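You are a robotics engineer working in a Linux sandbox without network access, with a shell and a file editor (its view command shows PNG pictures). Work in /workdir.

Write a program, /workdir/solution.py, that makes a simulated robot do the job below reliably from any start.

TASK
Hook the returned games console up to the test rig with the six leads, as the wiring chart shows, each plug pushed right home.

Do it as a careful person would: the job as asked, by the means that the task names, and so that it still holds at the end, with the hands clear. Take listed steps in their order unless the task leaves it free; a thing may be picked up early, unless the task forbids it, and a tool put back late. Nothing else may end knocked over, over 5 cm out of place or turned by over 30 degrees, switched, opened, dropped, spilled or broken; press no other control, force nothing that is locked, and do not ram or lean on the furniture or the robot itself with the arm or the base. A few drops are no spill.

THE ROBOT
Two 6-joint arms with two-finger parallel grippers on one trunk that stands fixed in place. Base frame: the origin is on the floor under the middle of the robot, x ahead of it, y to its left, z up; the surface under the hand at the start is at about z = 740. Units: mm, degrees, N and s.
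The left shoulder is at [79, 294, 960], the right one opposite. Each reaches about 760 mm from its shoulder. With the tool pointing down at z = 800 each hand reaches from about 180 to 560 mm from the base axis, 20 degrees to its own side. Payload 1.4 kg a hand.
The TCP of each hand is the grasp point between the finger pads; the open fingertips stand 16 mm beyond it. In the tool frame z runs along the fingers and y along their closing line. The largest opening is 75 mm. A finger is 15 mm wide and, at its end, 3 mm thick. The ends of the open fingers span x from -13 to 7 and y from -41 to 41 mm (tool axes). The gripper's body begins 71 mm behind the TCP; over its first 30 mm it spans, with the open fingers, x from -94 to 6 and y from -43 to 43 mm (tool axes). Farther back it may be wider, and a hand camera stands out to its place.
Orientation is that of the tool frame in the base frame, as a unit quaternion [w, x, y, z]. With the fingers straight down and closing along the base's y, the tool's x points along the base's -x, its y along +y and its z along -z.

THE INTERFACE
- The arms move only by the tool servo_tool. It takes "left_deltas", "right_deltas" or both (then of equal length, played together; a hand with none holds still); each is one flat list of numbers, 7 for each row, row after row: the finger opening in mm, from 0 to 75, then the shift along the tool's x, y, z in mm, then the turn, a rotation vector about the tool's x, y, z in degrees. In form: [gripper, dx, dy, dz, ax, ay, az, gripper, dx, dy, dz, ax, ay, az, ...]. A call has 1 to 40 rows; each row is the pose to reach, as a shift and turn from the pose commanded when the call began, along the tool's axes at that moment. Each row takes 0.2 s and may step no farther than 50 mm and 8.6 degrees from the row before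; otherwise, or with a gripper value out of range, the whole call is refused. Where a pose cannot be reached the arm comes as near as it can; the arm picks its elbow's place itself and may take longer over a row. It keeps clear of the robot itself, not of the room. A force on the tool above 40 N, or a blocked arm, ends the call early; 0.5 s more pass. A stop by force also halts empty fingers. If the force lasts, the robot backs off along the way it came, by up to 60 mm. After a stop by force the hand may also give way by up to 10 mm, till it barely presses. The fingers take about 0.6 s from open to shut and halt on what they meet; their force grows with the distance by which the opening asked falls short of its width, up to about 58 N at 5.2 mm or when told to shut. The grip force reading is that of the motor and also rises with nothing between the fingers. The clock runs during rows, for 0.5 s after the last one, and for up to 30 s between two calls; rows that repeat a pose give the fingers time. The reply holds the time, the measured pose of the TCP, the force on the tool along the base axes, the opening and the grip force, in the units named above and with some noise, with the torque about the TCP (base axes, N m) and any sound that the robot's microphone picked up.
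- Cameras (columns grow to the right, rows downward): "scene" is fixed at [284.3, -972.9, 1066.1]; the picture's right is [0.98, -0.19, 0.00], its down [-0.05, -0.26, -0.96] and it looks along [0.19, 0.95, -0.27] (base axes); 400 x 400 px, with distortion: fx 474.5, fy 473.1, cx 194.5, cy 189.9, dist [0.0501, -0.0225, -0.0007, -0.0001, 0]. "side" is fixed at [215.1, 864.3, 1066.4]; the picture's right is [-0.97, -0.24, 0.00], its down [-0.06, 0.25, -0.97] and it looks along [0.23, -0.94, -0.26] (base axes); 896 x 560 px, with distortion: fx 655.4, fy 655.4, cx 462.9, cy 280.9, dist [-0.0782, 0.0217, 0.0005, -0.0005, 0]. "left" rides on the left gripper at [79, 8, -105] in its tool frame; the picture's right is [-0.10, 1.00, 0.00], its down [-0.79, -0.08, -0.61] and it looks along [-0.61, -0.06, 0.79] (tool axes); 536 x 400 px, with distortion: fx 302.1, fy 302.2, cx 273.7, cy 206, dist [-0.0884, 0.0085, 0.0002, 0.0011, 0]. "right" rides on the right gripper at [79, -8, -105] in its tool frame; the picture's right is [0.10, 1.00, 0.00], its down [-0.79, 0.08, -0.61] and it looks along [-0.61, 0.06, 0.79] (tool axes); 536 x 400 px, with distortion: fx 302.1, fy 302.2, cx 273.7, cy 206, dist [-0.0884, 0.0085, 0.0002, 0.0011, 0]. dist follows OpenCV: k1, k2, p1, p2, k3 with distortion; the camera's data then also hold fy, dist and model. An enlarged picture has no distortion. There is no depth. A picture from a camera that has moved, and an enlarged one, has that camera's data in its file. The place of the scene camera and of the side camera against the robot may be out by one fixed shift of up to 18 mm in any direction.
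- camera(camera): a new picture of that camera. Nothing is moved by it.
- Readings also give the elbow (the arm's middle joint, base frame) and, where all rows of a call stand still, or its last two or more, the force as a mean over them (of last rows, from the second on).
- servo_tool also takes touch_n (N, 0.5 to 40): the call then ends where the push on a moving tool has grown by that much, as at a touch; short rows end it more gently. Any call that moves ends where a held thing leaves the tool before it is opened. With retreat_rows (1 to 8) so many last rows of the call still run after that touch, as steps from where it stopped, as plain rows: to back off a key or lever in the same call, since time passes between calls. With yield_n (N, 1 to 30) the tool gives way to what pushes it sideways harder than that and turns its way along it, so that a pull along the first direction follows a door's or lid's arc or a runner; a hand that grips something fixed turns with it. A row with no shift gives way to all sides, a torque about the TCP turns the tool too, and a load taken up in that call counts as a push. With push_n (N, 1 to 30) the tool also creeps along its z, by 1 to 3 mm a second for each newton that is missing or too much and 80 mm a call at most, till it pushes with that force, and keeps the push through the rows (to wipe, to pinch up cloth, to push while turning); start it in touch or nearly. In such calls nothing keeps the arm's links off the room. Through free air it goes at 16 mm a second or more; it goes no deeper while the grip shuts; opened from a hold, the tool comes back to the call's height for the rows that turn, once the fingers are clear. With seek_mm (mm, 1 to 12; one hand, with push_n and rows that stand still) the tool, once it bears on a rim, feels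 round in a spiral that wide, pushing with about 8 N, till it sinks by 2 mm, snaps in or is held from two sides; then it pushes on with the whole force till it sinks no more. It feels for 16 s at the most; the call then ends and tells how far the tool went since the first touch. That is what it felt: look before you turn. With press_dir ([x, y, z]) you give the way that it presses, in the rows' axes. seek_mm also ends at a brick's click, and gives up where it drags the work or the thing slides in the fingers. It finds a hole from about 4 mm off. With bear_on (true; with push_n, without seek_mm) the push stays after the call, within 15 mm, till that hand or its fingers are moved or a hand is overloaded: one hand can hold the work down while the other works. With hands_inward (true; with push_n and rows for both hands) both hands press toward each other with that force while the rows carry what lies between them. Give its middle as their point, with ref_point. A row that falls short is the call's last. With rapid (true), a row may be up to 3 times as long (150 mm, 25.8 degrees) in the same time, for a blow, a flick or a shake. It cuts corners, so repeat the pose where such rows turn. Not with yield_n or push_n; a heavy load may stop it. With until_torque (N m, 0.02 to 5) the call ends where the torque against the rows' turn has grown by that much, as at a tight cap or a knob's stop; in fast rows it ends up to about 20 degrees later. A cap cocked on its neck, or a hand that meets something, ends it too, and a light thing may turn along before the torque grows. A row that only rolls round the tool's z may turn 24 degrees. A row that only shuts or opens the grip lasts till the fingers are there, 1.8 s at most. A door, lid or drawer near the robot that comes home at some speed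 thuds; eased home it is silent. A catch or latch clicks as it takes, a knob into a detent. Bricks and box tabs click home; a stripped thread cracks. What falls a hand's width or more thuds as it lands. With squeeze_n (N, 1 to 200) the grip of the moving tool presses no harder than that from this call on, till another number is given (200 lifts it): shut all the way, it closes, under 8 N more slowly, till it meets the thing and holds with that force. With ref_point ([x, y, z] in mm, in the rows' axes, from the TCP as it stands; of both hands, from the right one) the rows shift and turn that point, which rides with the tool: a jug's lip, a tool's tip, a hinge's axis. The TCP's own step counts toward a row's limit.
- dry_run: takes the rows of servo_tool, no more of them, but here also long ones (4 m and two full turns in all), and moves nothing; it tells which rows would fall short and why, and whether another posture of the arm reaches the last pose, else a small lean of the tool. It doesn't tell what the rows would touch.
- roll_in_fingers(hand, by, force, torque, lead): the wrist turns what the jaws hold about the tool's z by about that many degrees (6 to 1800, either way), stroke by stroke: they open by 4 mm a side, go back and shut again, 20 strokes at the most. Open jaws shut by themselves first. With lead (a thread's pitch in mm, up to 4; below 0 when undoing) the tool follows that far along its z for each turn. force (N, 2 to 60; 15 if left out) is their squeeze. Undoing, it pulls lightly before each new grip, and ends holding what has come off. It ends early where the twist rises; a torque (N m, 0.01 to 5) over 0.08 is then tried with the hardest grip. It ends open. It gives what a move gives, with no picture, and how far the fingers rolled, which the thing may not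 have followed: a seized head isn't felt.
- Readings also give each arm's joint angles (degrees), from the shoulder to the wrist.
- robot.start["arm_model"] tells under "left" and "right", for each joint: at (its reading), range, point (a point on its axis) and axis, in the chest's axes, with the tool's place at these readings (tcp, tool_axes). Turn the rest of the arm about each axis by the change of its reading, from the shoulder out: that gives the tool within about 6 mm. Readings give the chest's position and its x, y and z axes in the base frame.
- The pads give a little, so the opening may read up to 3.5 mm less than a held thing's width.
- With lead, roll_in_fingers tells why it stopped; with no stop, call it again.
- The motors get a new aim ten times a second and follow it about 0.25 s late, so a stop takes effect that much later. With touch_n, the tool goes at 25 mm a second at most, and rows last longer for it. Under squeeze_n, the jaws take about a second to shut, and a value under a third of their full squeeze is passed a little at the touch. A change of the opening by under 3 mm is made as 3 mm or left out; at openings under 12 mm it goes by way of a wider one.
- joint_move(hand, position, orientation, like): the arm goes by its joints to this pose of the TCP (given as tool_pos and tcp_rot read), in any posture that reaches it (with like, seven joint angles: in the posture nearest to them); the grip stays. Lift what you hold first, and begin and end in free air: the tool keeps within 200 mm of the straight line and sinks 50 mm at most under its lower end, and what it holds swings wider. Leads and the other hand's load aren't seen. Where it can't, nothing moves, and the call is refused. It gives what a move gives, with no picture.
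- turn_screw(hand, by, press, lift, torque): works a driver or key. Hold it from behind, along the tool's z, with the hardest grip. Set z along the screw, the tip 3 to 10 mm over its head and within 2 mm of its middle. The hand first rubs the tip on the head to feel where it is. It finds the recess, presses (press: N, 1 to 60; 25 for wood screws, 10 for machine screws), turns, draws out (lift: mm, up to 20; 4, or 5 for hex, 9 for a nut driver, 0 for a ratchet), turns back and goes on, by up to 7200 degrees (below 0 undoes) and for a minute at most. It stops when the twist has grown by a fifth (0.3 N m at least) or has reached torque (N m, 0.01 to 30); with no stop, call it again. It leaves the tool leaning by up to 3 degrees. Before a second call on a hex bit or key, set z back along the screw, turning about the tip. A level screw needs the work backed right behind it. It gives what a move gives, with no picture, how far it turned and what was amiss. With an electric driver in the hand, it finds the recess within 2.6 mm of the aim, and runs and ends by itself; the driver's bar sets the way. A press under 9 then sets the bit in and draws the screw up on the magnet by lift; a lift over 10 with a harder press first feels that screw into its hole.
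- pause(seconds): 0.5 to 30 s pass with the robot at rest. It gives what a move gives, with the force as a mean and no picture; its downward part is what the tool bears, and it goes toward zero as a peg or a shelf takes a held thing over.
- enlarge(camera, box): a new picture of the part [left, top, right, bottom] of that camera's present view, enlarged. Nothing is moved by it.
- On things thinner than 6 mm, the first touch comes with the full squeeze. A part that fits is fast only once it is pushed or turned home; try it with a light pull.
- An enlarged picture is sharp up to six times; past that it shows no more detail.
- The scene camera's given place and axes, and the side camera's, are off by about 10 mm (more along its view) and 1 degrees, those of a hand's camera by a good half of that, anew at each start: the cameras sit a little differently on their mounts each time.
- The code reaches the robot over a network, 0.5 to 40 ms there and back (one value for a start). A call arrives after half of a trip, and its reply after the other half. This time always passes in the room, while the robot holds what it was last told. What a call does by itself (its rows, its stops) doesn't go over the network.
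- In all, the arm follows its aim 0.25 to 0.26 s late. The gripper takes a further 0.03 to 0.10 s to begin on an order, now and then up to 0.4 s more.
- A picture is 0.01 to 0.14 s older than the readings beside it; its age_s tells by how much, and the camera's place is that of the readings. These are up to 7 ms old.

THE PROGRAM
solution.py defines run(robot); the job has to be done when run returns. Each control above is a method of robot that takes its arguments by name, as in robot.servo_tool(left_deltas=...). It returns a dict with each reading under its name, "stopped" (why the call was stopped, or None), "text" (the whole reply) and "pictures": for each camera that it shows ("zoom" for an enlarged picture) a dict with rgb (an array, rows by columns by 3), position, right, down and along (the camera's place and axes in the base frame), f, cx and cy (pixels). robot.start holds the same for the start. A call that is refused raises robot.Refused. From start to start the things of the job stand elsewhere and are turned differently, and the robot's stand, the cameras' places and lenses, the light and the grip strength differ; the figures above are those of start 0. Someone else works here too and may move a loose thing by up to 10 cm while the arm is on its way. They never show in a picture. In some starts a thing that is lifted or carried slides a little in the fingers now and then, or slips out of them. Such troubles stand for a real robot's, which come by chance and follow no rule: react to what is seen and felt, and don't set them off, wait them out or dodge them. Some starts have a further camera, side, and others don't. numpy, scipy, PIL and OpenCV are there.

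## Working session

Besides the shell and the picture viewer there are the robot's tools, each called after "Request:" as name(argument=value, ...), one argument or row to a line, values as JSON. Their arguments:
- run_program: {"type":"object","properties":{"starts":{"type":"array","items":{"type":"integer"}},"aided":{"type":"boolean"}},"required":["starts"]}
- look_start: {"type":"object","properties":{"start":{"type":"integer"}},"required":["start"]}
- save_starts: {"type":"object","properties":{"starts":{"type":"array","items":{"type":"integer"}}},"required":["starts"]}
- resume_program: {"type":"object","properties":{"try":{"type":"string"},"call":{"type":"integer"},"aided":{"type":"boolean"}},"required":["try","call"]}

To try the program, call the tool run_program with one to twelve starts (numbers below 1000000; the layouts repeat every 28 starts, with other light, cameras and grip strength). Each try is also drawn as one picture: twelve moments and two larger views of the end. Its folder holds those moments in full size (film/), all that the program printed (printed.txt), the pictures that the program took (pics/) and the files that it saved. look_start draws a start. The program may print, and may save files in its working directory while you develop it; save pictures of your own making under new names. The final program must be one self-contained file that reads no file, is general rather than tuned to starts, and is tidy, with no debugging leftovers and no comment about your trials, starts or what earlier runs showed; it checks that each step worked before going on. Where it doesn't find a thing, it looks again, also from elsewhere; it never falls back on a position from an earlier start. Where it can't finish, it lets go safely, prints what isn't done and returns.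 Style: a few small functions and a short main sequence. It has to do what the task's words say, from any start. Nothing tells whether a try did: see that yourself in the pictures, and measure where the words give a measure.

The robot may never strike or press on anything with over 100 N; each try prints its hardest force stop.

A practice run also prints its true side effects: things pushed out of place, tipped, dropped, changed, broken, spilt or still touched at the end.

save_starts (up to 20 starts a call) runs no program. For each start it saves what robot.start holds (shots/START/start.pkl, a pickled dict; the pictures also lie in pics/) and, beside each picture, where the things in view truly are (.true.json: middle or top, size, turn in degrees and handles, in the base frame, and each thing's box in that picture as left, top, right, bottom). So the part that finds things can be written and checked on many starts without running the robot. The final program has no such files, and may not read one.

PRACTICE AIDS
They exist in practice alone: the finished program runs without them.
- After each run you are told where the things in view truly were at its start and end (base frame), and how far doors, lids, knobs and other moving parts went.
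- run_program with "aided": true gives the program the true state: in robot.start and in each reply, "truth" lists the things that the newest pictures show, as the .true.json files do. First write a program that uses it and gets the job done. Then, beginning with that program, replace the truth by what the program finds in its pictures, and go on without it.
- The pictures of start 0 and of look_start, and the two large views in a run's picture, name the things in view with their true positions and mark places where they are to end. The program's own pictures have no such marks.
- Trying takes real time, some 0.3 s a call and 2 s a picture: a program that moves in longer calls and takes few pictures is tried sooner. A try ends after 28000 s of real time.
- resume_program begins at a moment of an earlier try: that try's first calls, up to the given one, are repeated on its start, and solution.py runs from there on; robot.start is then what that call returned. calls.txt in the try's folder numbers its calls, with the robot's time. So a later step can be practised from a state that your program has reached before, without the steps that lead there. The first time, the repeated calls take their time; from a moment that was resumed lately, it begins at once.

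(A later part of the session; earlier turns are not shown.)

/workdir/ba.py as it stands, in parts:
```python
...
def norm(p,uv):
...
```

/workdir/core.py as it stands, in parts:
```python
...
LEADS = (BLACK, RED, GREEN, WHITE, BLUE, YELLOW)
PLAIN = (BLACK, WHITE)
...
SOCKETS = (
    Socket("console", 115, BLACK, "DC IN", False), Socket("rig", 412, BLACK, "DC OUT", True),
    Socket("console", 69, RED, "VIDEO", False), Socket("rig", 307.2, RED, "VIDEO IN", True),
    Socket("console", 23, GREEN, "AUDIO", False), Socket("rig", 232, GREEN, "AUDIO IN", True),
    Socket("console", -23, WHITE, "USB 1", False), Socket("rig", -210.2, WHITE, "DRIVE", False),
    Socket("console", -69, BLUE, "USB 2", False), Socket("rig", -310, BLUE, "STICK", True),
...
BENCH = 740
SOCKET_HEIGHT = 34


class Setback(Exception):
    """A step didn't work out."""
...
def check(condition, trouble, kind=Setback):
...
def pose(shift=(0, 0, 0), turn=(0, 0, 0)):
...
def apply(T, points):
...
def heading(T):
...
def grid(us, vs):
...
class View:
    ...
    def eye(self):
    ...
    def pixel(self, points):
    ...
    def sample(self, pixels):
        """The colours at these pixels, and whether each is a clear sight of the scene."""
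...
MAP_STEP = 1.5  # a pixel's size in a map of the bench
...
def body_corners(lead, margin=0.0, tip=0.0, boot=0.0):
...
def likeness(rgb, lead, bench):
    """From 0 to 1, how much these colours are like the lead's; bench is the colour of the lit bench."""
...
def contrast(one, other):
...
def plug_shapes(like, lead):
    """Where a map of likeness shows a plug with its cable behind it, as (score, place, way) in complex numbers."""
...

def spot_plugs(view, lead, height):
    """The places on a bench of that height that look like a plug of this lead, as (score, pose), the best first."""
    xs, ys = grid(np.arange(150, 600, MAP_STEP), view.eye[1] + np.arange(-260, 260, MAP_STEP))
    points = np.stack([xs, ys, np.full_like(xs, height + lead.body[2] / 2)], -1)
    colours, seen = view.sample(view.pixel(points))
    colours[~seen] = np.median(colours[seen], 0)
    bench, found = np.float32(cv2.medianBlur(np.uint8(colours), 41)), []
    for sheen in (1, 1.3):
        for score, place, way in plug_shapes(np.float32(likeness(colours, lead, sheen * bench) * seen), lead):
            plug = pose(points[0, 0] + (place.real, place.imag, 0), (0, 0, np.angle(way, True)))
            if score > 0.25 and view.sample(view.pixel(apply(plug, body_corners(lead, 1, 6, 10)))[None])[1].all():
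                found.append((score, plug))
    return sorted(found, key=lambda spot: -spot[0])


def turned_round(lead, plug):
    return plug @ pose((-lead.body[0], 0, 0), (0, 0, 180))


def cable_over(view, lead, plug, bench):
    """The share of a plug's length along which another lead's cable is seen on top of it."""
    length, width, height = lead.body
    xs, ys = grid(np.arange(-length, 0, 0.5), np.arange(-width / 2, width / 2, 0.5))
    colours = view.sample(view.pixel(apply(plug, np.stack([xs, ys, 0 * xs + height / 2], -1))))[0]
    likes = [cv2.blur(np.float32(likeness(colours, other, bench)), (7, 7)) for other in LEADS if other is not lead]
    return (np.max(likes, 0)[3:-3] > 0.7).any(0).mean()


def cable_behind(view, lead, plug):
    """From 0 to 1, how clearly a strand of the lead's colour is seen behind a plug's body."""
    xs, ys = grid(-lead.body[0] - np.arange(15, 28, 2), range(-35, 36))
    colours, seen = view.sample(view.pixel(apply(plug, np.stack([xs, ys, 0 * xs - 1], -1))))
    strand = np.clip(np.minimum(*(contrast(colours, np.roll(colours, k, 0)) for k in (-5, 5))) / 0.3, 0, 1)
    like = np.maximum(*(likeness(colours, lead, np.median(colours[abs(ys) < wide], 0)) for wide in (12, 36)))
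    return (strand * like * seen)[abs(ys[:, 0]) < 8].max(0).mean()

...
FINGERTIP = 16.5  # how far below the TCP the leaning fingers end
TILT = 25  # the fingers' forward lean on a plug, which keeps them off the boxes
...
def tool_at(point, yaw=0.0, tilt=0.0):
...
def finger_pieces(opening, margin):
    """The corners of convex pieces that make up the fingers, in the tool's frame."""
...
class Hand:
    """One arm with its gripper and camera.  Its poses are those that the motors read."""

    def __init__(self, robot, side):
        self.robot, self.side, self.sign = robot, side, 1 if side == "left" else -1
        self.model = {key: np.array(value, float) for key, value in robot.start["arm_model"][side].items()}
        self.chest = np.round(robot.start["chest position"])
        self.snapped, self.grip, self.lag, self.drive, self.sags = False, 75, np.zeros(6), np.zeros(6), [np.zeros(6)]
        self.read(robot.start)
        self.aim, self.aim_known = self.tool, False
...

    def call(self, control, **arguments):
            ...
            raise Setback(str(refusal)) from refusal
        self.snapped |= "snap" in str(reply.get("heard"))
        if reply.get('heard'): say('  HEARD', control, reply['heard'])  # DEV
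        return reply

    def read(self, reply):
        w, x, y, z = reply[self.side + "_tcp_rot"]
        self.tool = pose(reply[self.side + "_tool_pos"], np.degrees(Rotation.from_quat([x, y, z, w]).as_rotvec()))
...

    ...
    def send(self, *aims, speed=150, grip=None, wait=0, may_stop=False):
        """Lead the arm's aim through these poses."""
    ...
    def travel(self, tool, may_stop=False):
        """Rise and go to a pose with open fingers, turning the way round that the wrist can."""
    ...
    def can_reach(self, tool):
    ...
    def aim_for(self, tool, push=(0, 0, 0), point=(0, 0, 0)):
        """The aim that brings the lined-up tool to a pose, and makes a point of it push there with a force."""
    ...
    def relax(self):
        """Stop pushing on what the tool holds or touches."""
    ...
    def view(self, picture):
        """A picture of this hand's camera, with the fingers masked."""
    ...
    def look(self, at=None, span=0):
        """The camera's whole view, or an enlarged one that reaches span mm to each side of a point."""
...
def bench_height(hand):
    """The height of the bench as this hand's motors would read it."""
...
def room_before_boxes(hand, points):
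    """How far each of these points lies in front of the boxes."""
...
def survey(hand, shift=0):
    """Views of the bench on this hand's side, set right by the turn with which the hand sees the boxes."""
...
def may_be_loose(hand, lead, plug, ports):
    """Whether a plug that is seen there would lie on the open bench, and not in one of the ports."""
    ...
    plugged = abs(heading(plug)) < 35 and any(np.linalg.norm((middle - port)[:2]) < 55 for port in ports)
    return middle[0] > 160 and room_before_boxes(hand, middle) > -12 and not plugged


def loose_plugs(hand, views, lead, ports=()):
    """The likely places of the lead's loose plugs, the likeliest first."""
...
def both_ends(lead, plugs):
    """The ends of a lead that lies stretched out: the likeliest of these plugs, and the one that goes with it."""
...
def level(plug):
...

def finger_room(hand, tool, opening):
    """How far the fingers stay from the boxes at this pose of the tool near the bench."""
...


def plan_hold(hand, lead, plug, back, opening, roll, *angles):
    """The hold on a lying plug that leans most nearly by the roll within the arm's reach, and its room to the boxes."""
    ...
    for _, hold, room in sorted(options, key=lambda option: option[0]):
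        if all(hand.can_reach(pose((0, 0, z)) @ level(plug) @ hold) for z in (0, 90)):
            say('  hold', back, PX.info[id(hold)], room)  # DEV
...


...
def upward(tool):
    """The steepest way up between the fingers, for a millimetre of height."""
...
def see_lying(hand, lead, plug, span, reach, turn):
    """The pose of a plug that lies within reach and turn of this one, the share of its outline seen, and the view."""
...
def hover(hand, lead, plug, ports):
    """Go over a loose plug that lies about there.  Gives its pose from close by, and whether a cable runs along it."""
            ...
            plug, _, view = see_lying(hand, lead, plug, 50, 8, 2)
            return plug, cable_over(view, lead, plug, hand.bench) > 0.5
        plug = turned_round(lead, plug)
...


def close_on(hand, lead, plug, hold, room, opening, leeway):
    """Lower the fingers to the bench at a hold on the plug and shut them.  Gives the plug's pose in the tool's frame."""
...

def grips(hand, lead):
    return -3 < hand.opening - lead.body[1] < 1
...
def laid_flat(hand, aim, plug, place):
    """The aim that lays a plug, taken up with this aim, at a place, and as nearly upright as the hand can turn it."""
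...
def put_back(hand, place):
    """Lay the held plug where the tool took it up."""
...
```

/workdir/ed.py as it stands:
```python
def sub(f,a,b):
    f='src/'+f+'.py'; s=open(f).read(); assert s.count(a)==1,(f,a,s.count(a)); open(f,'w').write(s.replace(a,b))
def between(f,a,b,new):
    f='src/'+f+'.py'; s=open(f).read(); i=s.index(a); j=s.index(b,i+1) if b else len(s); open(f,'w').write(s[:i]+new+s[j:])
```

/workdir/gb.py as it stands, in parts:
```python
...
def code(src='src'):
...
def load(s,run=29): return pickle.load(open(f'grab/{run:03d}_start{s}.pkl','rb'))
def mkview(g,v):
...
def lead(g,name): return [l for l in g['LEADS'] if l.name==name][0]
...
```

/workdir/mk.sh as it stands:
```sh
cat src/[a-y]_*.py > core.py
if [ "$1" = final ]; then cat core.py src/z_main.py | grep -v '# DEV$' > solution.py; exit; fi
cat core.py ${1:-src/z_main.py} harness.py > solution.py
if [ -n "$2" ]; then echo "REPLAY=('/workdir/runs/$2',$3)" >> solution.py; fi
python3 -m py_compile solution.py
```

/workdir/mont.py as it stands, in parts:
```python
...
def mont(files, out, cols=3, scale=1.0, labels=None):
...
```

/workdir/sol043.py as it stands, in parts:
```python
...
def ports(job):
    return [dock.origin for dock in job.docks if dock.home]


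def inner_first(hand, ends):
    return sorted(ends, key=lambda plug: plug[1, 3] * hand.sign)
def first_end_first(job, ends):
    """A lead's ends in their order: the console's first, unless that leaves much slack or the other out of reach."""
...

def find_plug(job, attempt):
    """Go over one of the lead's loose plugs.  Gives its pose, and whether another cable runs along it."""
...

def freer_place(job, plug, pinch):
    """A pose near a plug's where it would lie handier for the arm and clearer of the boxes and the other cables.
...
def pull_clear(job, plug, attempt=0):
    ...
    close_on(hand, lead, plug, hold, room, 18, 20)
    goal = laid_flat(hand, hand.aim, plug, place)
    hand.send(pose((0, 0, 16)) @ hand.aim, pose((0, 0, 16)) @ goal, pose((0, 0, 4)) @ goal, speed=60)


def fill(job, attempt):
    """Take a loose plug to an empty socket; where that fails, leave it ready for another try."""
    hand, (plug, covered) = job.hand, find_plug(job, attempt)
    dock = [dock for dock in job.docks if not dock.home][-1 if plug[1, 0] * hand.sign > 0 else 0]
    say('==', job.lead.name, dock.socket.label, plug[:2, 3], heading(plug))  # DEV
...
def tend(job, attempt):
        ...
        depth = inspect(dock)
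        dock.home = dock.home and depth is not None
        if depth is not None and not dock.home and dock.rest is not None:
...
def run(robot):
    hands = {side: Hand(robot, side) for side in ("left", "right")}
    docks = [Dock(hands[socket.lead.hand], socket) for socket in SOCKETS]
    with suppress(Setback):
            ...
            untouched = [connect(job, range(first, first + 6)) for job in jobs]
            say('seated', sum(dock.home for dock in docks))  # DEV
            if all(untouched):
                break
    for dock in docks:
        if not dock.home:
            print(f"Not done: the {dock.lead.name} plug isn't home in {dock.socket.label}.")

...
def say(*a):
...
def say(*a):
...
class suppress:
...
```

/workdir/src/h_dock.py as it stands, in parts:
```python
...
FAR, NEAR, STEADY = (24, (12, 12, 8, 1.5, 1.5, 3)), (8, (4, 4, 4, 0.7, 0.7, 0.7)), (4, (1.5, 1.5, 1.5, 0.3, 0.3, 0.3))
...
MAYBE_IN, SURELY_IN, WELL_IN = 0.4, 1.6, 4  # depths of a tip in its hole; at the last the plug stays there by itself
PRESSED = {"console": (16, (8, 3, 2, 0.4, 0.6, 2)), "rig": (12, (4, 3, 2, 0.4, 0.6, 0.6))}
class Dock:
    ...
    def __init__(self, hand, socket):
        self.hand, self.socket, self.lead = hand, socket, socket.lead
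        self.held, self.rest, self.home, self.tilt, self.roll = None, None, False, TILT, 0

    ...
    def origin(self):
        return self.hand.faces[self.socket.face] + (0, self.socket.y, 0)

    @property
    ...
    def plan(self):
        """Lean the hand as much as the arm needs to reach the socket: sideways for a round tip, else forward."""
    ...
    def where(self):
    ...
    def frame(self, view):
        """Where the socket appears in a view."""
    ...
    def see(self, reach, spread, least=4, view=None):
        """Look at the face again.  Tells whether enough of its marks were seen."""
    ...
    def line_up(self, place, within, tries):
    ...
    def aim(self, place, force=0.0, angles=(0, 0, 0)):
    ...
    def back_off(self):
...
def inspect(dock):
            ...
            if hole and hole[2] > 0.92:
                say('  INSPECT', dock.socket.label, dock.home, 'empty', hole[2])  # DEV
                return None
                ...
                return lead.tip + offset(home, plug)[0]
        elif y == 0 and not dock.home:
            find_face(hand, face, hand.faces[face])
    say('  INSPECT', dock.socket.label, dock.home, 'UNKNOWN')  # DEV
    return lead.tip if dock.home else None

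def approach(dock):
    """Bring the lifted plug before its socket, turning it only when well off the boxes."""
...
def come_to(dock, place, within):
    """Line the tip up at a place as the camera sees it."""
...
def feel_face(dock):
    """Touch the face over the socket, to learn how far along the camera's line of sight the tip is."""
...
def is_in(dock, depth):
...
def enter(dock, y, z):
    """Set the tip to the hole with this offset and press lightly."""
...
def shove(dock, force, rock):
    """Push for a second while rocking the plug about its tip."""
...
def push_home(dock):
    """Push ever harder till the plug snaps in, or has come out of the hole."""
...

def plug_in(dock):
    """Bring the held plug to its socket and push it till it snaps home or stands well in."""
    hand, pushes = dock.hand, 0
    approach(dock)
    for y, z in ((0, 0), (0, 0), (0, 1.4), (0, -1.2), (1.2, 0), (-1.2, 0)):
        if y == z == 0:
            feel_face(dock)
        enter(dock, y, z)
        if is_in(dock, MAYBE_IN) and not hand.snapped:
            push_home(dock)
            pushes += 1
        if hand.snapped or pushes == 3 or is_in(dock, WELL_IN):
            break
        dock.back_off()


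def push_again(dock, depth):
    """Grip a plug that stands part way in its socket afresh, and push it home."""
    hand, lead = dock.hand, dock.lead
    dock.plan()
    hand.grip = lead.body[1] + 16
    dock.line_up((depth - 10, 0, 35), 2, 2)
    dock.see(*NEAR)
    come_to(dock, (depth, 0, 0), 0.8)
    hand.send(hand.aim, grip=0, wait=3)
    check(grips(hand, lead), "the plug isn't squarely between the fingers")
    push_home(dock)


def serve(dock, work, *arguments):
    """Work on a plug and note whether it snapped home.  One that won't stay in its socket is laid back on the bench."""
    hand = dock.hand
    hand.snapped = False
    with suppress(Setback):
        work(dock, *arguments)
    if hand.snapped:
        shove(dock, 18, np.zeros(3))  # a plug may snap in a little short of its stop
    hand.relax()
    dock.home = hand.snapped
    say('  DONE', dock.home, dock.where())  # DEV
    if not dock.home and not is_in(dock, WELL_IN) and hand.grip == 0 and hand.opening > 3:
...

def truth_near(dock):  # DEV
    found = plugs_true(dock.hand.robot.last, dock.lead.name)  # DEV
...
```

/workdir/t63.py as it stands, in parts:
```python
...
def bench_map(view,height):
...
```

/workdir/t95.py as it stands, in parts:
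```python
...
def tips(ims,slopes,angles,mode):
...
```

```bash
cd /workdir; cp -r src src_old10; cat > tmp/e.py <<'EOF'
from ed import *
sub('a_head','''SOCKET_HEIGHT = 34
''','''SOCKET_HEIGHT = 34
EMPTY, STANDING, DOUBTFUL, HOME = range(4)  # what is known of a socket: a standing plug is in but hasn't snapped home
''')
# --- spotting
between('d_spot','def spot_plugs(','def turned_round(','''def bench_map(view, height):
    """A level at that height seen from above: its points, their colours, the bench's, and which are in clear sight."""
    xs, ys = grid(np.arange(150, 600, MAP_STEP), view.eye[1] + np.arange(-260, 260, MAP_STEP))
    points = np.stack([xs, ys, np.full_like(xs, height)], -1)
    colours, seen = view.sample(view.pixel(points))
    colours[~seen] = np.median(colours[seen], 0)
    return points, colours, np.float32(cv2.medianBlur(np.uint8(colours), 41)), seen


def spot_plugs(view, lead, height):
    """The places on a bench of that height that look like a plug of this lead, as (score, pose), the best first."""
    (points, colours, bench, seen), found = bench_map(view, height + lead.body[2] / 2), []
    for sheen in (1, 1.3):
        for score, place, way in plug_shapes(np.float32(likeness(colours, lead, sheen * bench) * seen), lead):
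            plug = pose(points[0, 0] + (place.real, place.imag, 0), (0, 0, np.angle(way, True)))
            if score > 0.25 and view.sample(view.pixel(apply(plug, body_corners(lead, 1, 6, 10)))[None])[1].all():
                found.append((score, plug))
    return sorted(found, key=lambda spot: -spot[0])


def spot_strands(view, lead, height):
    """Poses along the stretches of the lead's cable that lie by themselves on a bench of that height."""
    def strip(image, way, near, far):
        """The image's mean over the two bands that run this way, so near and so far to each side."""
        us, vs = grid(*[MAP_STEP * np.arange(-16, 17)] * 2)
        spots = (us + 1j * vs) / np.exp(1j * np.radians(way))
        kernel = (abs(spots.real) < 14) & (near <= abs(spots.imag)) & (abs(spots.imag) < far)
        return cv2.filter2D(np.float32(image), -1, kernel / kernel.sum())

    points, colours, bench, seen = bench_map(view, height + 2.5)
    like = likeness(colours, lead, 1.15 * bench) * seen
    busy = np.where(seen, np.clip(contrast(colours, bench) / 0.15 - 0.5, 0, 1), 1)
    scores = np.array([strip(like, way, 0, 1.6) - 2 * strip(busy, way, 8, 17) for way in range(0, 180, 10)])
    best = scores.max(0)
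    return [pose(points[row, col], (0, 0, 10 * scores[:, row, col].argmax()))
            for row, col in np.argwhere((best > 0.5) & (best == cv2.dilate(best, np.ones((7, 7)))))]


''')
between('d_spot','    likes = [cv2.blur(','def cable_behind(','''    others = [likeness(colours, other, bench) for other in LEADS if other is not lead]
    foreign = np.max(others, 0) if lead in PLAIN else 1 - likeness(colours, lead, bench)
    widths = (foreign > 0.6).sum(0) / 2
    return ((widths > 3) & (widths < 8)).mean()


''')
# --- hand
sub('e_hand','''    def __init__(self, robot, side):
        self.robot, self.side, self.sign = robot, side, 1 if side == "left" else -1
''','''    def __init__(self, robot, side, states):
        self.robot, self.side, self.sign, self.states = robot, side, 1 if side == "left" else -1, states
''')
sub('e_hand','''        self.snapped |= "snap" in str(reply.get("heard"))
''','''        self.listen(str(reply.get("heard")))
''')
sub('e_hand','''    def read(self, reply):
''','''    def listen(self, heard):
        """A plug snaps as it goes home and pops as it comes loose, which casts doubt on those near the hand."""
        self.snapped = (self.snapped or "snap" in heard) and "pop" not in heard
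        if "pop" in heard:
            self.states.update({socket: DOUBTFUL for socket in self.filled()
                                if abs(self.place_of(socket)[1] - self.tool[1, 3]) < 40})

    def filled(self):
        return [socket for socket in SOCKETS if self.states[socket] != EMPTY]

    def place_of(self, socket):
        return self.faces[socket.face] + (0, socket.y, 0)

    def read(self, reply):
''')
# --- find
sub('f_find','room_before_boxes(hand, middle) > -12 and','room_before_boxes(hand, middle) > (8 if lead in PLAIN else -12) and')
# --- pick
between('g_pick','def finger_room(','def plan_hold(','''def finger_points(tool, opening, height):
    """Points all over the fingers at this pose of the tool, up to that height over their tips."""
    edges = np.vstack([np.linspace(piece[:4], piece[4:], 8) for piece in finger_pieces(opening, 0)])
    points = apply(tool, np.linspace(edges[:, :2], edges[:, 2:], 4).reshape(-1, 3))
    return points[points[:, 2] < points[:, 2].min() + height]


def finger_room(hand, tool, opening):
    """How far the fingers stay from the boxes at this pose of the tool near the bench."""
    return room_before_boxes(hand, finger_points(tool, opening, 62)).min()


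def fouls_a_plug(hand, tool, opening):
    """Whether the fingers would come down on a plug in a socket on their way to this pose near the bench."""
    points = finger_points(tool, opening, SOCKET_HEIGHT + 8)
    return any((abs(hand.place_of(socket) - points)[:, :2] < np.multiply(socket.lead.body[:2], (1, 0.5)) + (12, 3))
               .all(1).any() for socket in hand.filled())


def can_pinch(hand, tool, opening):
    return not fouls_a_plug(hand, tool, opening) and all(hand.can_reach(pose((0, 0, z)) @ tool) for z in (0, 90))


''')
sub('g_pick','if all(hand.can_reach(pose((0, 0, z)) @ level(plug) @ hold) for z in (0, 90)):','if can_pinch(hand, level(plug) @ hold, opening):')
sub('g_pick','cable_over(view, lead, plug, hand.bench) > 0.5','cable_over(view, lead, plug, hand.bench) > 0.45')
between('g_pick','def close_on(','def grips(','''def lower(hand, goal, down, leeway):
    """Take the lined-up fingers down to a pose, and on till they bear on the bench."""
    for depth in (-7, 5, 9, 13):
        hand.send(hand.aim_for(pose(depth * down) @ goal), speed=30)
        miss = (hand.tool - goal)[:3, 3] - min(depth, 0) * down
        say('  down', depth, miss @ goal[:3, 1], miss[2])  # DEV
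        check(abs(miss @ goal[:3, 1]) < leeway and miss[2] < leeway, "something is in the fingers' way", Crowded)
        if depth > 0 and miss[2] + depth > 2.5:
            break


def close_on(hand, lead, plug, hold, room, opening, leeway):
    """Lower the fingers to the bench at a hold on the plug and shut them.  Gives the plug's pose in the tool's frame."""
    hand.grip, down = opening, (0 if room > 12 else 0.43, 0, 0) - upward(level(plug) @ hold)
    hand.line_up(pose(-18 * down) @ level(plug) @ hold, 35 * down, 1.5, 3)
    plug = see_lying(hand, lead, plug, 36, 6, 1.5)[0]
    lower(hand, level(plug) @ hold, down, leeway)
    held = np.linalg.solve(hand.tool, plug)
    hand.send(hand.aim, grip=0, wait=3)
    say('  width', hand.opening - lead.body[1])  # DEV
    return held


def drag(hand, goal):
    """Draw what the fingers hold on the bench along to this aim."""
    hand.send(pose((0, 0, 16)) @ hand.aim, pose((0, 0, 16)) @ goal, pose((0, 0, 4)) @ goal, speed=60)


''')
# --- dock
sub('h_dock','self.held, self.rest, self.home, self.tilt, self.roll = None, None, False, TILT, 0','self.held, self.rest, self.tilt, self.roll = None, None, TILT, 0')
sub('h_dock','''        return self.hand.faces[self.socket.face] + (0, self.socket.y, 0)
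''','''        return self.hand.place_of(self.socket)

    @property
    def state(self):
        return self.hand.states[self.socket]

    @state.setter
    def state(self, state):
        self.hand.states[self.socket] = state
''')
s=open('src/h_dock.py').read()
s=s.replace("dock.socket.label, dock.home,","dock.socket.label, dock.state,").replace("elif y == 0 and not dock.home:","elif y == 0 and dock.state != HOME:").replace("return lead.tip if dock.home else None","return None if dock.state == EMPTY else lead.tip")
open('src/h_dock.py','w').write(s)
between('h_dock','def plug_in(','def truth_near(','''def plug_in(dock):
    """Bring the held plug to its socket and push it till it snaps home or stands well in."""
    hand, pushes, drift = dock.hand, 0, 0
    approach(dock)
    for y, z in ((0, 0), (0, 0), (0, 1.4), (0, -1.2), (1.2, 0), (-1.2, 0)):
        if y == z == 0:
            feel_face(dock)
        enter(dock, y - drift, z)
        miss = dock.where()[1] - y
        drift += 0.6 * miss * (2 < abs(miss) < 8)
        if is_in(dock, MAYBE_IN) and not hand.snapped:
            push_home(dock)
            pushes += 1
        if hand.snapped or pushes == 3 or is_in(dock, WELL_IN):
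            break
        dock.back_off()


def grip_again(dock, depth, lower_by):
    """Grip a plug that stands so deep in its socket afresh."""
    dock.plan()
    dock.held, dock.hand.grip = dock.held @ pose((0, 0, lower_by)), dock.lead.body[1] + 16
    dock.line_up((depth - 10, 0, 35), 2, 2)
    dock.see(*NEAR)
    come_to(dock, (depth, 0, 0), 0.8)
    dock.hand.send(dock.hand.aim, grip=0, wait=3)


def push_again(dock, depth):
    grip_again(dock, depth, 0)
    check(grips(dock.hand, dock.lead), "the plug isn't squarely between the fingers")
    push_home(dock)


def pull_lightly(dock):
    """Try whether a plug is fast, gripping low enough for one that droops."""
    grip_again(dock, dock.lead.tip, 7)
    say('  before pull', dock.where(), dock.hand.opening - dock.lead.body[1], truth_near(dock))  # DEV
    dock.back_off()
    if not dock.see(*PRESSED[dock.socket.face]):
        dock.see(*FAR)
    say('  after pull', dock.where(), dock.hand.opening - dock.lead.body[1], truth_near(dock))  # DEV
    dock.hand.snapped = grips(dock.hand, dock.lead) and is_in(dock, dock.lead.tip - 5)


def serve(dock, work, *arguments):
    """Work on a plug and note how it stands then.  One that won't stay in its socket is laid back on the bench."""
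    hand = dock.hand
    hand.snapped = False
    with suppress(Setback):
        work(dock, *arguments)
    if hand.snapped:
        shove(dock, 18, np.zeros(3))  # a plug may snap in a little short of its stop
    hand.relax()
    dock.state = HOME if hand.snapped else EMPTY if not is_in(dock, WELL_IN) else STANDING if work is plug_in else DOUBTFUL
    say('  DONE', dock.state == HOME, dock.state, dock.where())  # DEV
    if dock.state == EMPTY and hand.grip == 0 and hand.opening > 3:
        put_back(hand, dock.rest)


''')
# --- main
sub('z_main','for dock in job.docks if dock.home]\n\n\ndef inner','for dock in job.docks if dock.state == HOME]\n\n\ndef inner')
between('z_main','def find_plug(','def freer_place(','''def cable_pinch(job, views, point, sign):
    """The tool's pose for a pinch of the lead's cable, as near to a point as may be, or with sign -1 as far from it."""
    strands = [strand for view in views for strand in spot_strands(view, job.lead, bench_height(job.hand))]
    for strand in sorted(strands, key=lambda strand: sign * np.linalg.norm(strand[:3, 3] - point)):
        for yaw in sorted((heading(strand), heading(strand) - 180), key=abs):
            tool = tool_at(strand[:3, 3] + (0, 0, FINGERTIP - 2.5), yaw, TILT)
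            if finger_room(job.hand, tool, 30) > 20 and can_pinch(job.hand, tool, 30):
                return tool
    raise Setback("no free stretch of the cable is to be seen")


def draw_out(job, views):
    """Pinch the cable of a plug that is hidden or out of reach, and draw it out onto the open bench."""
    hand, anchor = job.hand, (*ports(job), job.docks[0].origin)[0] - (45, 0, 0)
    tool = cable_pinch(job, views, anchor, -1)
    say('== DRAW', job.lead.name, tool[:2, 3])  # DEV
    hand.travel(pose((0, 0, 70)) @ tool)
    tool = cable_pinch(job, [hand.look()], tool[:3, 3], 1)
    hand.grip = 30
    hand.line_up(pose((0, 0, 18)) @ tool, (0, 0, -35), 1.5, 2)
    lower(hand, tool, -upward(tool), 20)
    hand.send(hand.aim, grip=0, wait=3)
    way = (anchor - tool[:3, 3]) * (1, 1, 0)
    way[0] -= min(np.linalg.norm(way), 170)
    say('  draw', tool[:2, 3], way, hand.opening)  # DEV
    drag(hand, pose(way * min(1, 120 / np.linalg.norm(way))) @ hand.aim)


def find_plug(job, attempt):
    """Go over one of the lead's loose plugs.  Gives its pose, and whether another cable runs along it."""
    views = survey(job.hand, (0, 20, -20)[attempt % 3])
    plugs = loose_plugs(job.hand, views, job.lead, ports(job))
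    if plugs and not ports(job):
        ends = first_end_first(job, both_ends(job.lead, plugs))
        plugs = ends + [plug for plug in plugs if not any(plug is end for end in ends)]
    for plug in [plug for plug in plugs if may_be_loose(job.hand, job.lead, plug, ports(job))][:4]:
        with suppress(Setback):
            say('  try', job.lead.name, plug[:2, 3], heading(plug))  # DEV
            return hover(job.hand, job.lead, plug, ports(job))
    if attempt > 1:
        draw_out(job, views)
    raise Setback("no loose plug is within reach")


''')
sub('z_main','''    goal = laid_flat(hand, hand.aim, plug, place)
    hand.send(pose((0, 0, 16)) @ hand.aim, pose((0, 0, 16)) @ goal, pose((0, 0, 4)) @ goal, speed=60)
''','''    drag(hand, laid_flat(hand, hand.aim, plug, place))
''')
sub('z_main','for dock in job.docks if not dock.home][-1','for dock in job.docks if dock.state != HOME][-1')
between('z_main','''        dock.home = dock.home and depth''','''    fill(job, attempt)
''','''        if depth is None or dock.rest is None:
            dock.state = EMPTY
        elif dock.state != HOME:
            say('== again', dock.socket.label, dock.state, depth)  # DEV
            serve(dock, pull_lightly) if dock.state == DOUBTFUL else serve(dock, push_again, depth)
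            return False
    if len(ports(job)) == 2:
        return True
''')
sub('z_main','''    hands = {side: Hand(robot, side) for side in ("left", "right")}
''','''    states = dict.fromkeys(SOCKETS, EMPTY)
    hands = {side: Hand(robot, side, states) for side in ("left", "right")}
''')
sub('z_main','sum(dock.home for dock in docks)','sum(dock.state == HOME for dock in docks)')
sub('z_main','''    for dock in docks:
        if not dock.home:
            print(f"Not done: the {dock.lead.name} plug isn't home in {dock.socket.label}.")''','''    for socket in SOCKETS:
        if states[socket] != HOME:
            print(f"Not done: the {socket.lead.name} plug isn't home in {socket.label}.")''')
EOF
PYTHONPATH=. python3 tmp/e.py && sh mk.sh && grep -n "\.home" src/*.py; python3 lint.py; cat gb.py; ls grab | head -30; ls grab/*.sw | wc -l; cat t100.py | head -40
```

```text
undefined set()
unused {'__init__', '__enter__', '__getattr__', 'live', '__exit__'}
import pickle, numpy as np, cv2, glob, sys
from mont import mont
np.set_printoptions(precision=1, suppress=True, linewidth=200)
def code(src='src'):
    g={'say':lambda *a:None}
    exec(compile(''.join(open(f).read() for f in sorted(glob.glob(src+'/*.py'))),'core','exec'),g); return g
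def load(s,run=29): return pickle.load(open(f'grab/{run:03d}_start{s}.pkl','rb'))
def mkview(g,v):
    V=g['View'].__new__(g['View']); V.raw=cv2.imdecode(v['rgb'],1); V.rgb=cv2.GaussianBlur(V.raw.astype(np.float32),(0,0),0.6)
    V.camera=v['camera'].copy(); V.focus=v['focus']; V.centre=v['centre']; V.dist=v['dist']; V.clear=cv2.imdecode(v['clear'],0); V.tool=v['tool']; return V
def lead(g,name): return [l for l in g['LEADS'] if l.name==name][0]
E=[(0,1),(0,2),(0,4),(1,3),(1,5),(2,3),(2,6),(3,7),(4,5),(4,6),(5,7),(6,7)]
def draw(g,V,L,poses,cols=((255,255,0),(255,0,255),(0,255,255),(0,255,0),(255,128,0)),flip=True):
    im=np.ascontiguousarray((255*(V.raw/255)**.8).astype(np.uint8))
    for T,c in zip(poses,cols*9):
        p=V.pixel(g['apply'](T,g['body_corners'](L)))
        for a,b in E: cv2.line(im,tuple(np.int32(p[a]*16)),tuple(np.int32(p[b]*16)),c,1,cv2.LINE_AA,4)
        q=V.pixel(g['apply'](T,[(0,0,0),(L.tip,0,0)])); cv2.line(im,tuple(np.int32(q[0]*16)),tuple(np.int32(q[1]*16)),c,1,cv2.LINE_AA,4)
    im=cv2.resize(im,(536,400),interpolation=cv2.INTER_AREA)
    return im[::-1,::-1].copy() if flip else im
029_start37.look
029_start37.pkl
029_start37.truth
029_start53.look
029_start53.pkl
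029_start53.truth
029_start58.look
029_start58.pkl
029_start58.truth
029_start59.look
029_start59.pkl
029_start59.truth
029_start63.look
029_start63.pkl
029_start63.truth
029_start66.look
029_start66.pkl
029_start66.truth
029_start67.look
029_start67.pkl
029_start67.truth
029_start69.look
029_start69.pkl
029_start69.truth
029_start71.look
029_start71.pkl
029_start71.truth
029_start73.look
029_start73.pkl
029_start73.truth
36
from t99 import *
from multiprocessing import Pool
g=code(sys.argv[2] if len(sys.argv)>2 else 'src'); names=sys.argv[1].split(',')
def one(e):
    out=[]
    for name in names:
        L=lead(g,name); d=e['hands'][L.hand]; h=types.SimpleNamespace(faces=d['faces'],turns=d['turns'],sign=1 if L.hand=='left' else -1)
        said=[]; g['say']=lambda *a:said.append(a)
        plugs=g['loose_plugs'](h,[mkview(g,v) for v in d['views']],L); ends=g['both_ends'](L,plugs)
        def err(p): 
            m=g['apply'](p,(-L.body[0]/2+L.tip/2,0,0)); return min(np.linalg.norm(m[:2]-c[:2]) for n,c,y in e['truth'] if n==name)
        errs=[err(p) for p in plugs]; sc=[s[0] for s in said[0][1]]
        ranks=[i for i,x in enumerate(errs) if x<30]
        out.append((e['run'],e['lay'],name,ranks,[int(err(p)) for p in ends],[any(p is q for q in plugs) for p in ends],sc))
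    return out
if __name__=='__main__':
    S=[e for e in sets()[0] if e['truth']]
    R=sum(Pool(2).map(one,S),[]); bad=0
    for r in R:
        if r[3][:2]!=[0,1] or max(r[4])>30: print(*r); bad+=1
    print(len(R),'imperfect',bad,'ends wrong',sum(max(r[4])>30 for r in R))
```

```bash
cd /workdir; cat t99.py; ls grab/*.sw | tr '\n' ' '; time python3 t100.py black,white
```

```text
from gb import *; import types
def sets():
    S=[pickle.load(open(f,'rb')) for f in sorted(glob.glob('grab/*.sv'))]
    T={}
    for e in S:
        e['lay']=int(e['run'].split('start')[1])%28
        if len(e['truth'])==10: T.setdefault(e['lay'],[]).append(e['truth'])
    for e in S:
        if not e['truth'] and e['lay'] in T: e['truth']=T[e['lay']][0]
    return S,T
if __name__=='__main__':
    S,T=sets(); print(len(S),sorted(T),sum(not e['truth'] for e in S))
    for l in (11,26):
        for t in T[l]: print(l,sorted((n,*c[:2].astype(int).tolist()) for n,c,y in t if n in('black','white')))
grab/038_start101.sw grab/038_start110.sw grab/038_start32.sw grab/038_start33.sw grab/038_start40.sw grab/038_start41.sw grab/038_start45.sw grab/038_start46.sw grab/038_start55.sw grab/038_start63.sw grab/038_start69.sw grab/038_start93.sw grab/041_start113.sw grab/041_start114.sw grab/041_start116.sw grab/041_start118.sw grab/041_start119.sw grab/041_start121.sw grab/041_start122.sw grab/041_start125.sw grab/041_start127.sw grab/041_start132.sw grab/041_start135.sw grab/041_start139.sw grab/043_start148.sw grab/043_start149.sw grab/043_start151.sw grab/043_start153.sw grab/043_start154.sw grab/043_start156.sw grab/043_start157.sw grab/043_start158.sw grab/043_start159.sw grab/043_start160.sw grab/043_start162.sw grab/043_start166.sw 038_start46 18 white [0] [4, 35] [True, True] [2.39, 1.68, 0.7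, 0.64]
039_start123 11 black [0, 2] [13, 23] [True, True] [1.84, 1.36, 1.35, 0.7]
039_start130 18 white [0] [5, 36] [True, True] [2.61, 1.6, 0.56, 0.55]
041_start139 27 white [2, 3] [141, 133] [True, True] [1.06, 0.99, 0.92, 0.9]
043_start151 11 white [0, 2] [3, 7] [True, True] [2.08, 1.93, 1.7, 1.07]
043_start158 18 white [0] [7, 34] [True, True] [2.31, 1.26, 0.65, 0.58]
86 imperfect 6 ends wrong 4
real	1m57.201s
user	3m26.632s
sys	0m1.580s
```

```bash
cd /workdir; cat > t109.py <<'EOF'
from gb import *; import types
e=pickle.load(open('grab/043_start151.sw','rb'))
print(type(e), len(e))
x=e[0] if isinstance(e,list) else e
print({k:(type(v).__name__) for k,v in x.items()})
if isinstance(e,list): print([(x.get('n'),x.get('lead')) for x in e])
EOF
python3 t109.py; cat mont.py; grep -n "draw_out\|def listen" solution.py
```

```text
<class 'list'> 26
{'run': 'str', 'n': 'int', 'name': 'str', 'truth': 'list', 'hands': 'dict'}
[(228, None), (268, None), (331, None), (370, None), (406, None), (442, None), (917, None), (982, None), (1056, None), (1095, None), (1134, None), (1173, None), (1209, None), (1245, None), (1323, None), (1359, None), (1395, None), (1431, None), (1467, None), (1503, None), (1578, None), (1614, None), (1650, None), (1686, None), (1722, None), (1758, None)]
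import sys, numpy as np
from PIL import Image, ImageDraw
def mont(files, out, cols=3, scale=1.0, labels=None):
    ims=[f if isinstance(f,Image.Image) else (Image.fromarray(f) if isinstance(f,np.ndarray) else Image.open(f).convert('RGB')) for f in files]
    ims=[i.resize((int(i.width*scale),int(i.height*scale)),Image.LANCZOS) for i in ims]
    w=max(i.width for i in ims);h=max(i.height for i in ims)
    rows=(len(ims)+cols-1)//cols
    M=Image.new('RGB',(w*cols,h*rows))
    for k,i in enumerate(ims):
        M.paste(i,((k%cols)*w,(k//cols)*h))
        l=labels[k] if labels else (files[k][-24:] if isinstance(files[k],str) else str(k))
        ImageDraw.Draw(M).text(((k%cols)*w+3,(k//cols)*h+3),l,fill=(255,0,255))
    M.save(out)
if __name__=='__main__':
    mont(sys.argv[4:],sys.argv[1],int(sys.argv[2]),float(sys.argv[3]))
574:    def listen(self, heard):
1384:def draw_out(job, views):
1413:        draw_out(job, views)
```

```bash
cd /workdir; cat > t109.py <<'EOF'
from gb import *; import types
g=code()
S=pickle.load(open(f'grab/{sys.argv[1]}.sw','rb'))
e=[x for x in S if x['n']==int(sys.argv[2])][0]; name=sys.argv[3]
L=lead(g,name); d=e['hands'][L.hand]; h=types.SimpleNamespace(faces=d['faces'],turns=d['turns'])
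ims=[]; import time
for v in d['views']:
    V=mkview(g,v); im=np.ascontiguousarray((255*(V.raw/255)**.8).astype(np.uint8))
    t=time.time(); st=g['spot_strands'](V,L,g['bench_height'](h)); t=time.time()-t
    for s in st:
        q=V.pixel(g['apply'](s,[(-5,0,0),(5,0,0)])); cv2.line(im,tuple(np.int32(q[0]*16)),tuple(np.int32(q[1]*16)),(255,0,255),2,cv2.LINE_AA,4)
    ims.append(im[::-1,::-1].copy())
print(t,[(x['n'],x['name']) for x in S])
mont(ims,'tmp/a.png',3,0.8)
EOF
python3 t109.py 043_start151 1056 black
```

```text
0.17813682556152344 [(228, 'black'), (268, 'black'), (331, 'black'), (370, 'black'), (406, 'black'), (442, 'black'), (917, 'white'), (982, 'white'), (1056, 'black'), (1095, 'black'), (1134, 'black'), (1173, 'black'), (1209, 'black'), (1245, 'black'), (1323, 'black'), (1359, 'black'), (1395, 'black'), (1431, 'black'), (1467, 'black'), (1503, 'black'), (1578, 'black'), (1614, 'black'), (1650, 'black'), (1686, 'black'), (1722, 'black'), (1758, 'black')]
```

View /workdir/tmp/a.png

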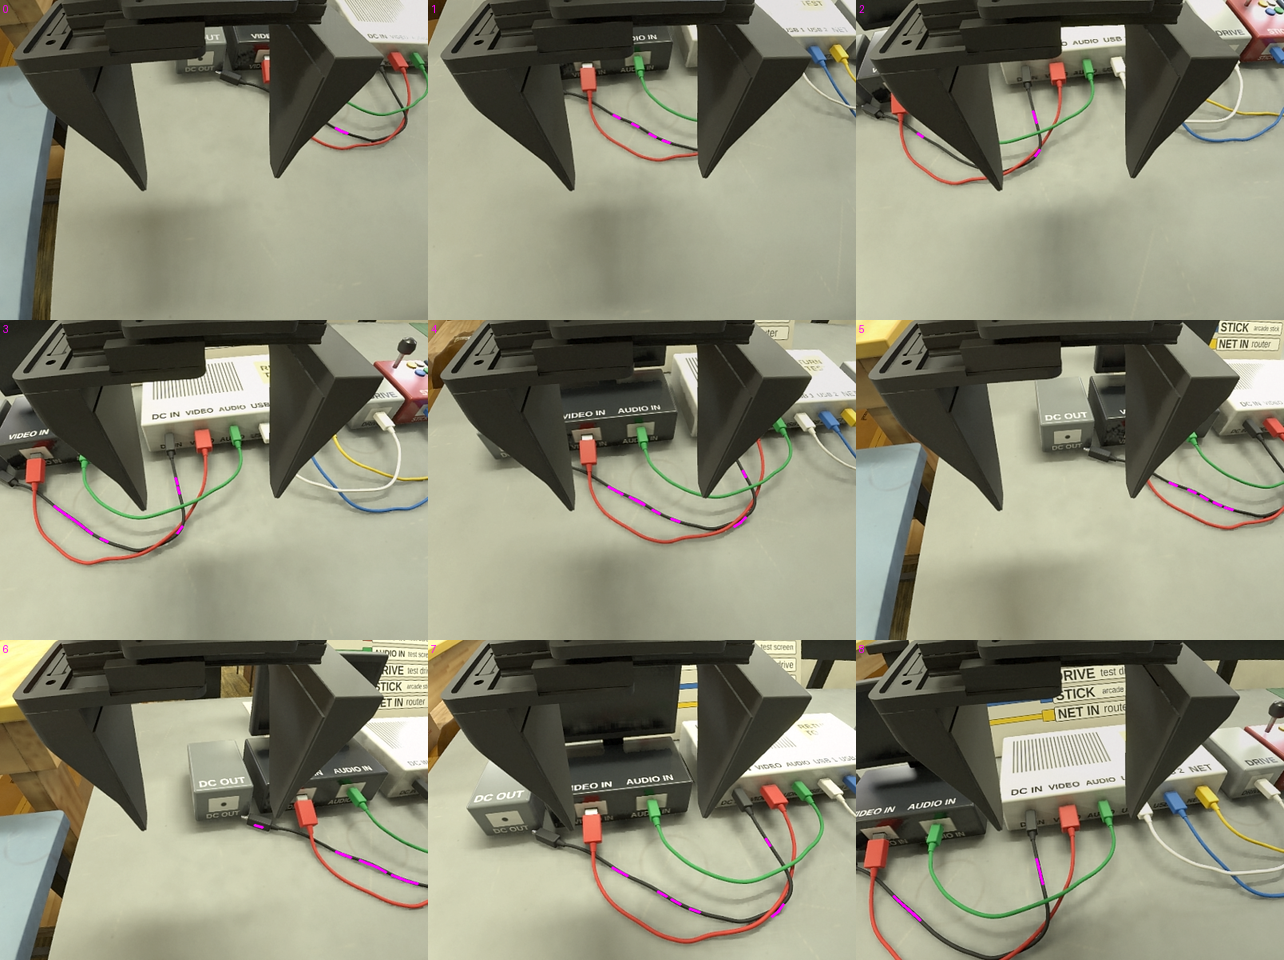

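```bash
cd /workdir; python3 t109.py 043_start151 982 white
```

```text
0.16342997550964355 [(228, 'black'), (268, 'black'), (331, 'black'), (370, 'black'), (406, 'black'), (442, 'black'), (917, 'white'), (982, 'white'), (1056, 'black'), (1095, 'black'), (1134, 'black'), (1173, 'black'), (1209, 'black'), (1245, 'black'), (1323, 'black'), (1359, 'black'), (1395, 'black'), (1431, 'black'), (1467, 'black'), (1503, 'black'), (1578, 'black'), (1614, 'black'), (1650, 'black'), (1686, 'black'), (1722, 'black'), (1758, 'black')]
```

View /workdir/tmp/a.png

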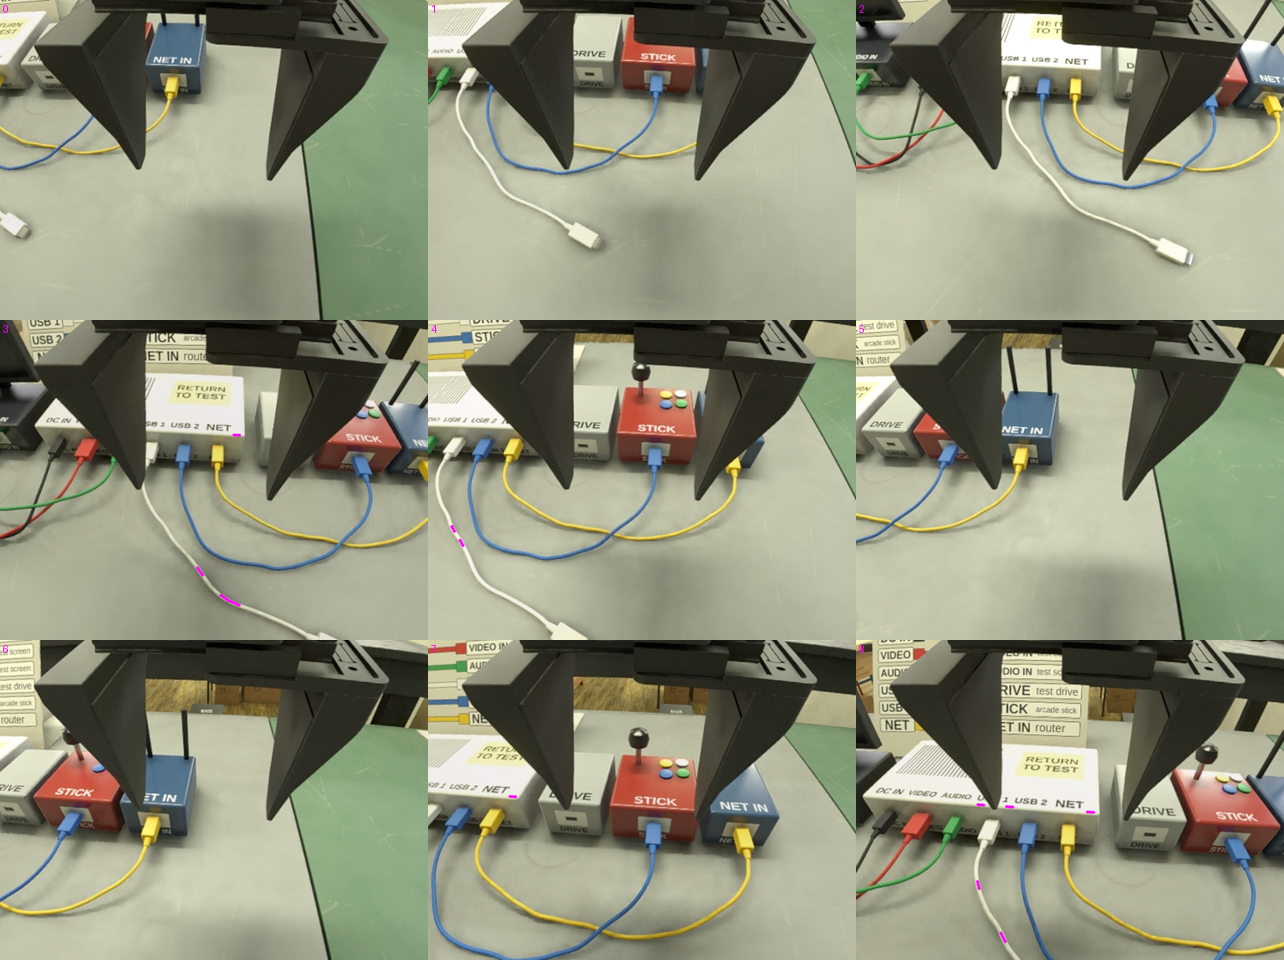

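```bash
cd /workdir; cat > tmp/e.py <<'EOF'
from ed import *
sub('d_spot','like = likeness(colours, lead, 1.15 * bench) * seen','like = likeness(colours, lead, bench) * seen')
sub('d_spot','(best > 0.5) & (best ==','(best > 0.45) & (best ==')
EOF
PYTHONPATH=. python3 tmp/e.py; python3 t109.py 043_start151 982 white >/dev/null; cp tmp/a.png tmp/b.png;  python3 t109.py 043_start151 1056 black >/dev/null; cp tmp/a.png tmp/c.png; python3 t109.py 043_start151 982 yellow >/dev/null; cp tmp/a.png tmp/d.png; python3 t109.py 043_start151 1056 green >/dev/null; python3 mont.py tmp/a.png 2 0.6 tmp/b.png tmp/c.png tmp/d.png tmp/a.png; python3 sm.py 43 151
```

```text
043_start151 |91 red.VIDEO p 15! |154 red.VIDEOIN p 15! |233 bla.DCOUT CROWD:covered (243)F:conn:no plug is seen there (271)F:find:that plug isn't a loose  |276 bla.DCIN p 15! (334)F:find:no plug is seen there+++ (345)F:conn:no loose plug is to be s (373)F:find:no plug is seen there++ (382)F:find:that plug isn't a loose  (382)F:conn:no loose plug is to be s (409)F:find:no plug is seen there+++ (418)F:conn:no loose plug is to be s (445)F:find:no plug is seen there |450 bla.DCOUT CROWD:there is no ro (454)F:conn:no plug is seen there |484 gre.AUDIO p 15 21! |552 gre.AUDIOIN p 15 21! |627 yel.NET p 15! |701 yel.NETIN p 15! |781 blu.USB2 p 15 21! |851 blu.STICK p 15! |922 whi.USB1 p 15! |987 whi.DRIVE p 15! <seated 11> (1059)F:find:no plug is seen there+++ (1071)F:conn:no loose plug is to be s (1098)F:find:no plug is seen there |1103 bla.DCOUT CROWD:there is no ro (1109)F:conn:no plug is seen there (1140)F:find:no plug is seen there+ (1146)F:find:what lies there isn't th (1149)F:find:no plug is seen there (1149)F:conn:no loose plug is to be s (1176)F:find:no plug is seen there (1179)F:find:what lies there isn't th (1182)F:find:no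 plug is seen there+ (1185)F:conn:no loose plug is to be s (1212)F:find:what lies there isn't th (1215)F:find:no plug is seen there++ (1221)F:conn:no loose plug is to be s (1248)F:find:no plug is seen there (1251)F:find:what lies there isn't th++ (1257)F:conn:no loose plug is to be s <seated 11> (1326)F:find:no plug is seen there+++ (1335)F:conn:no loose plug is to be 
```

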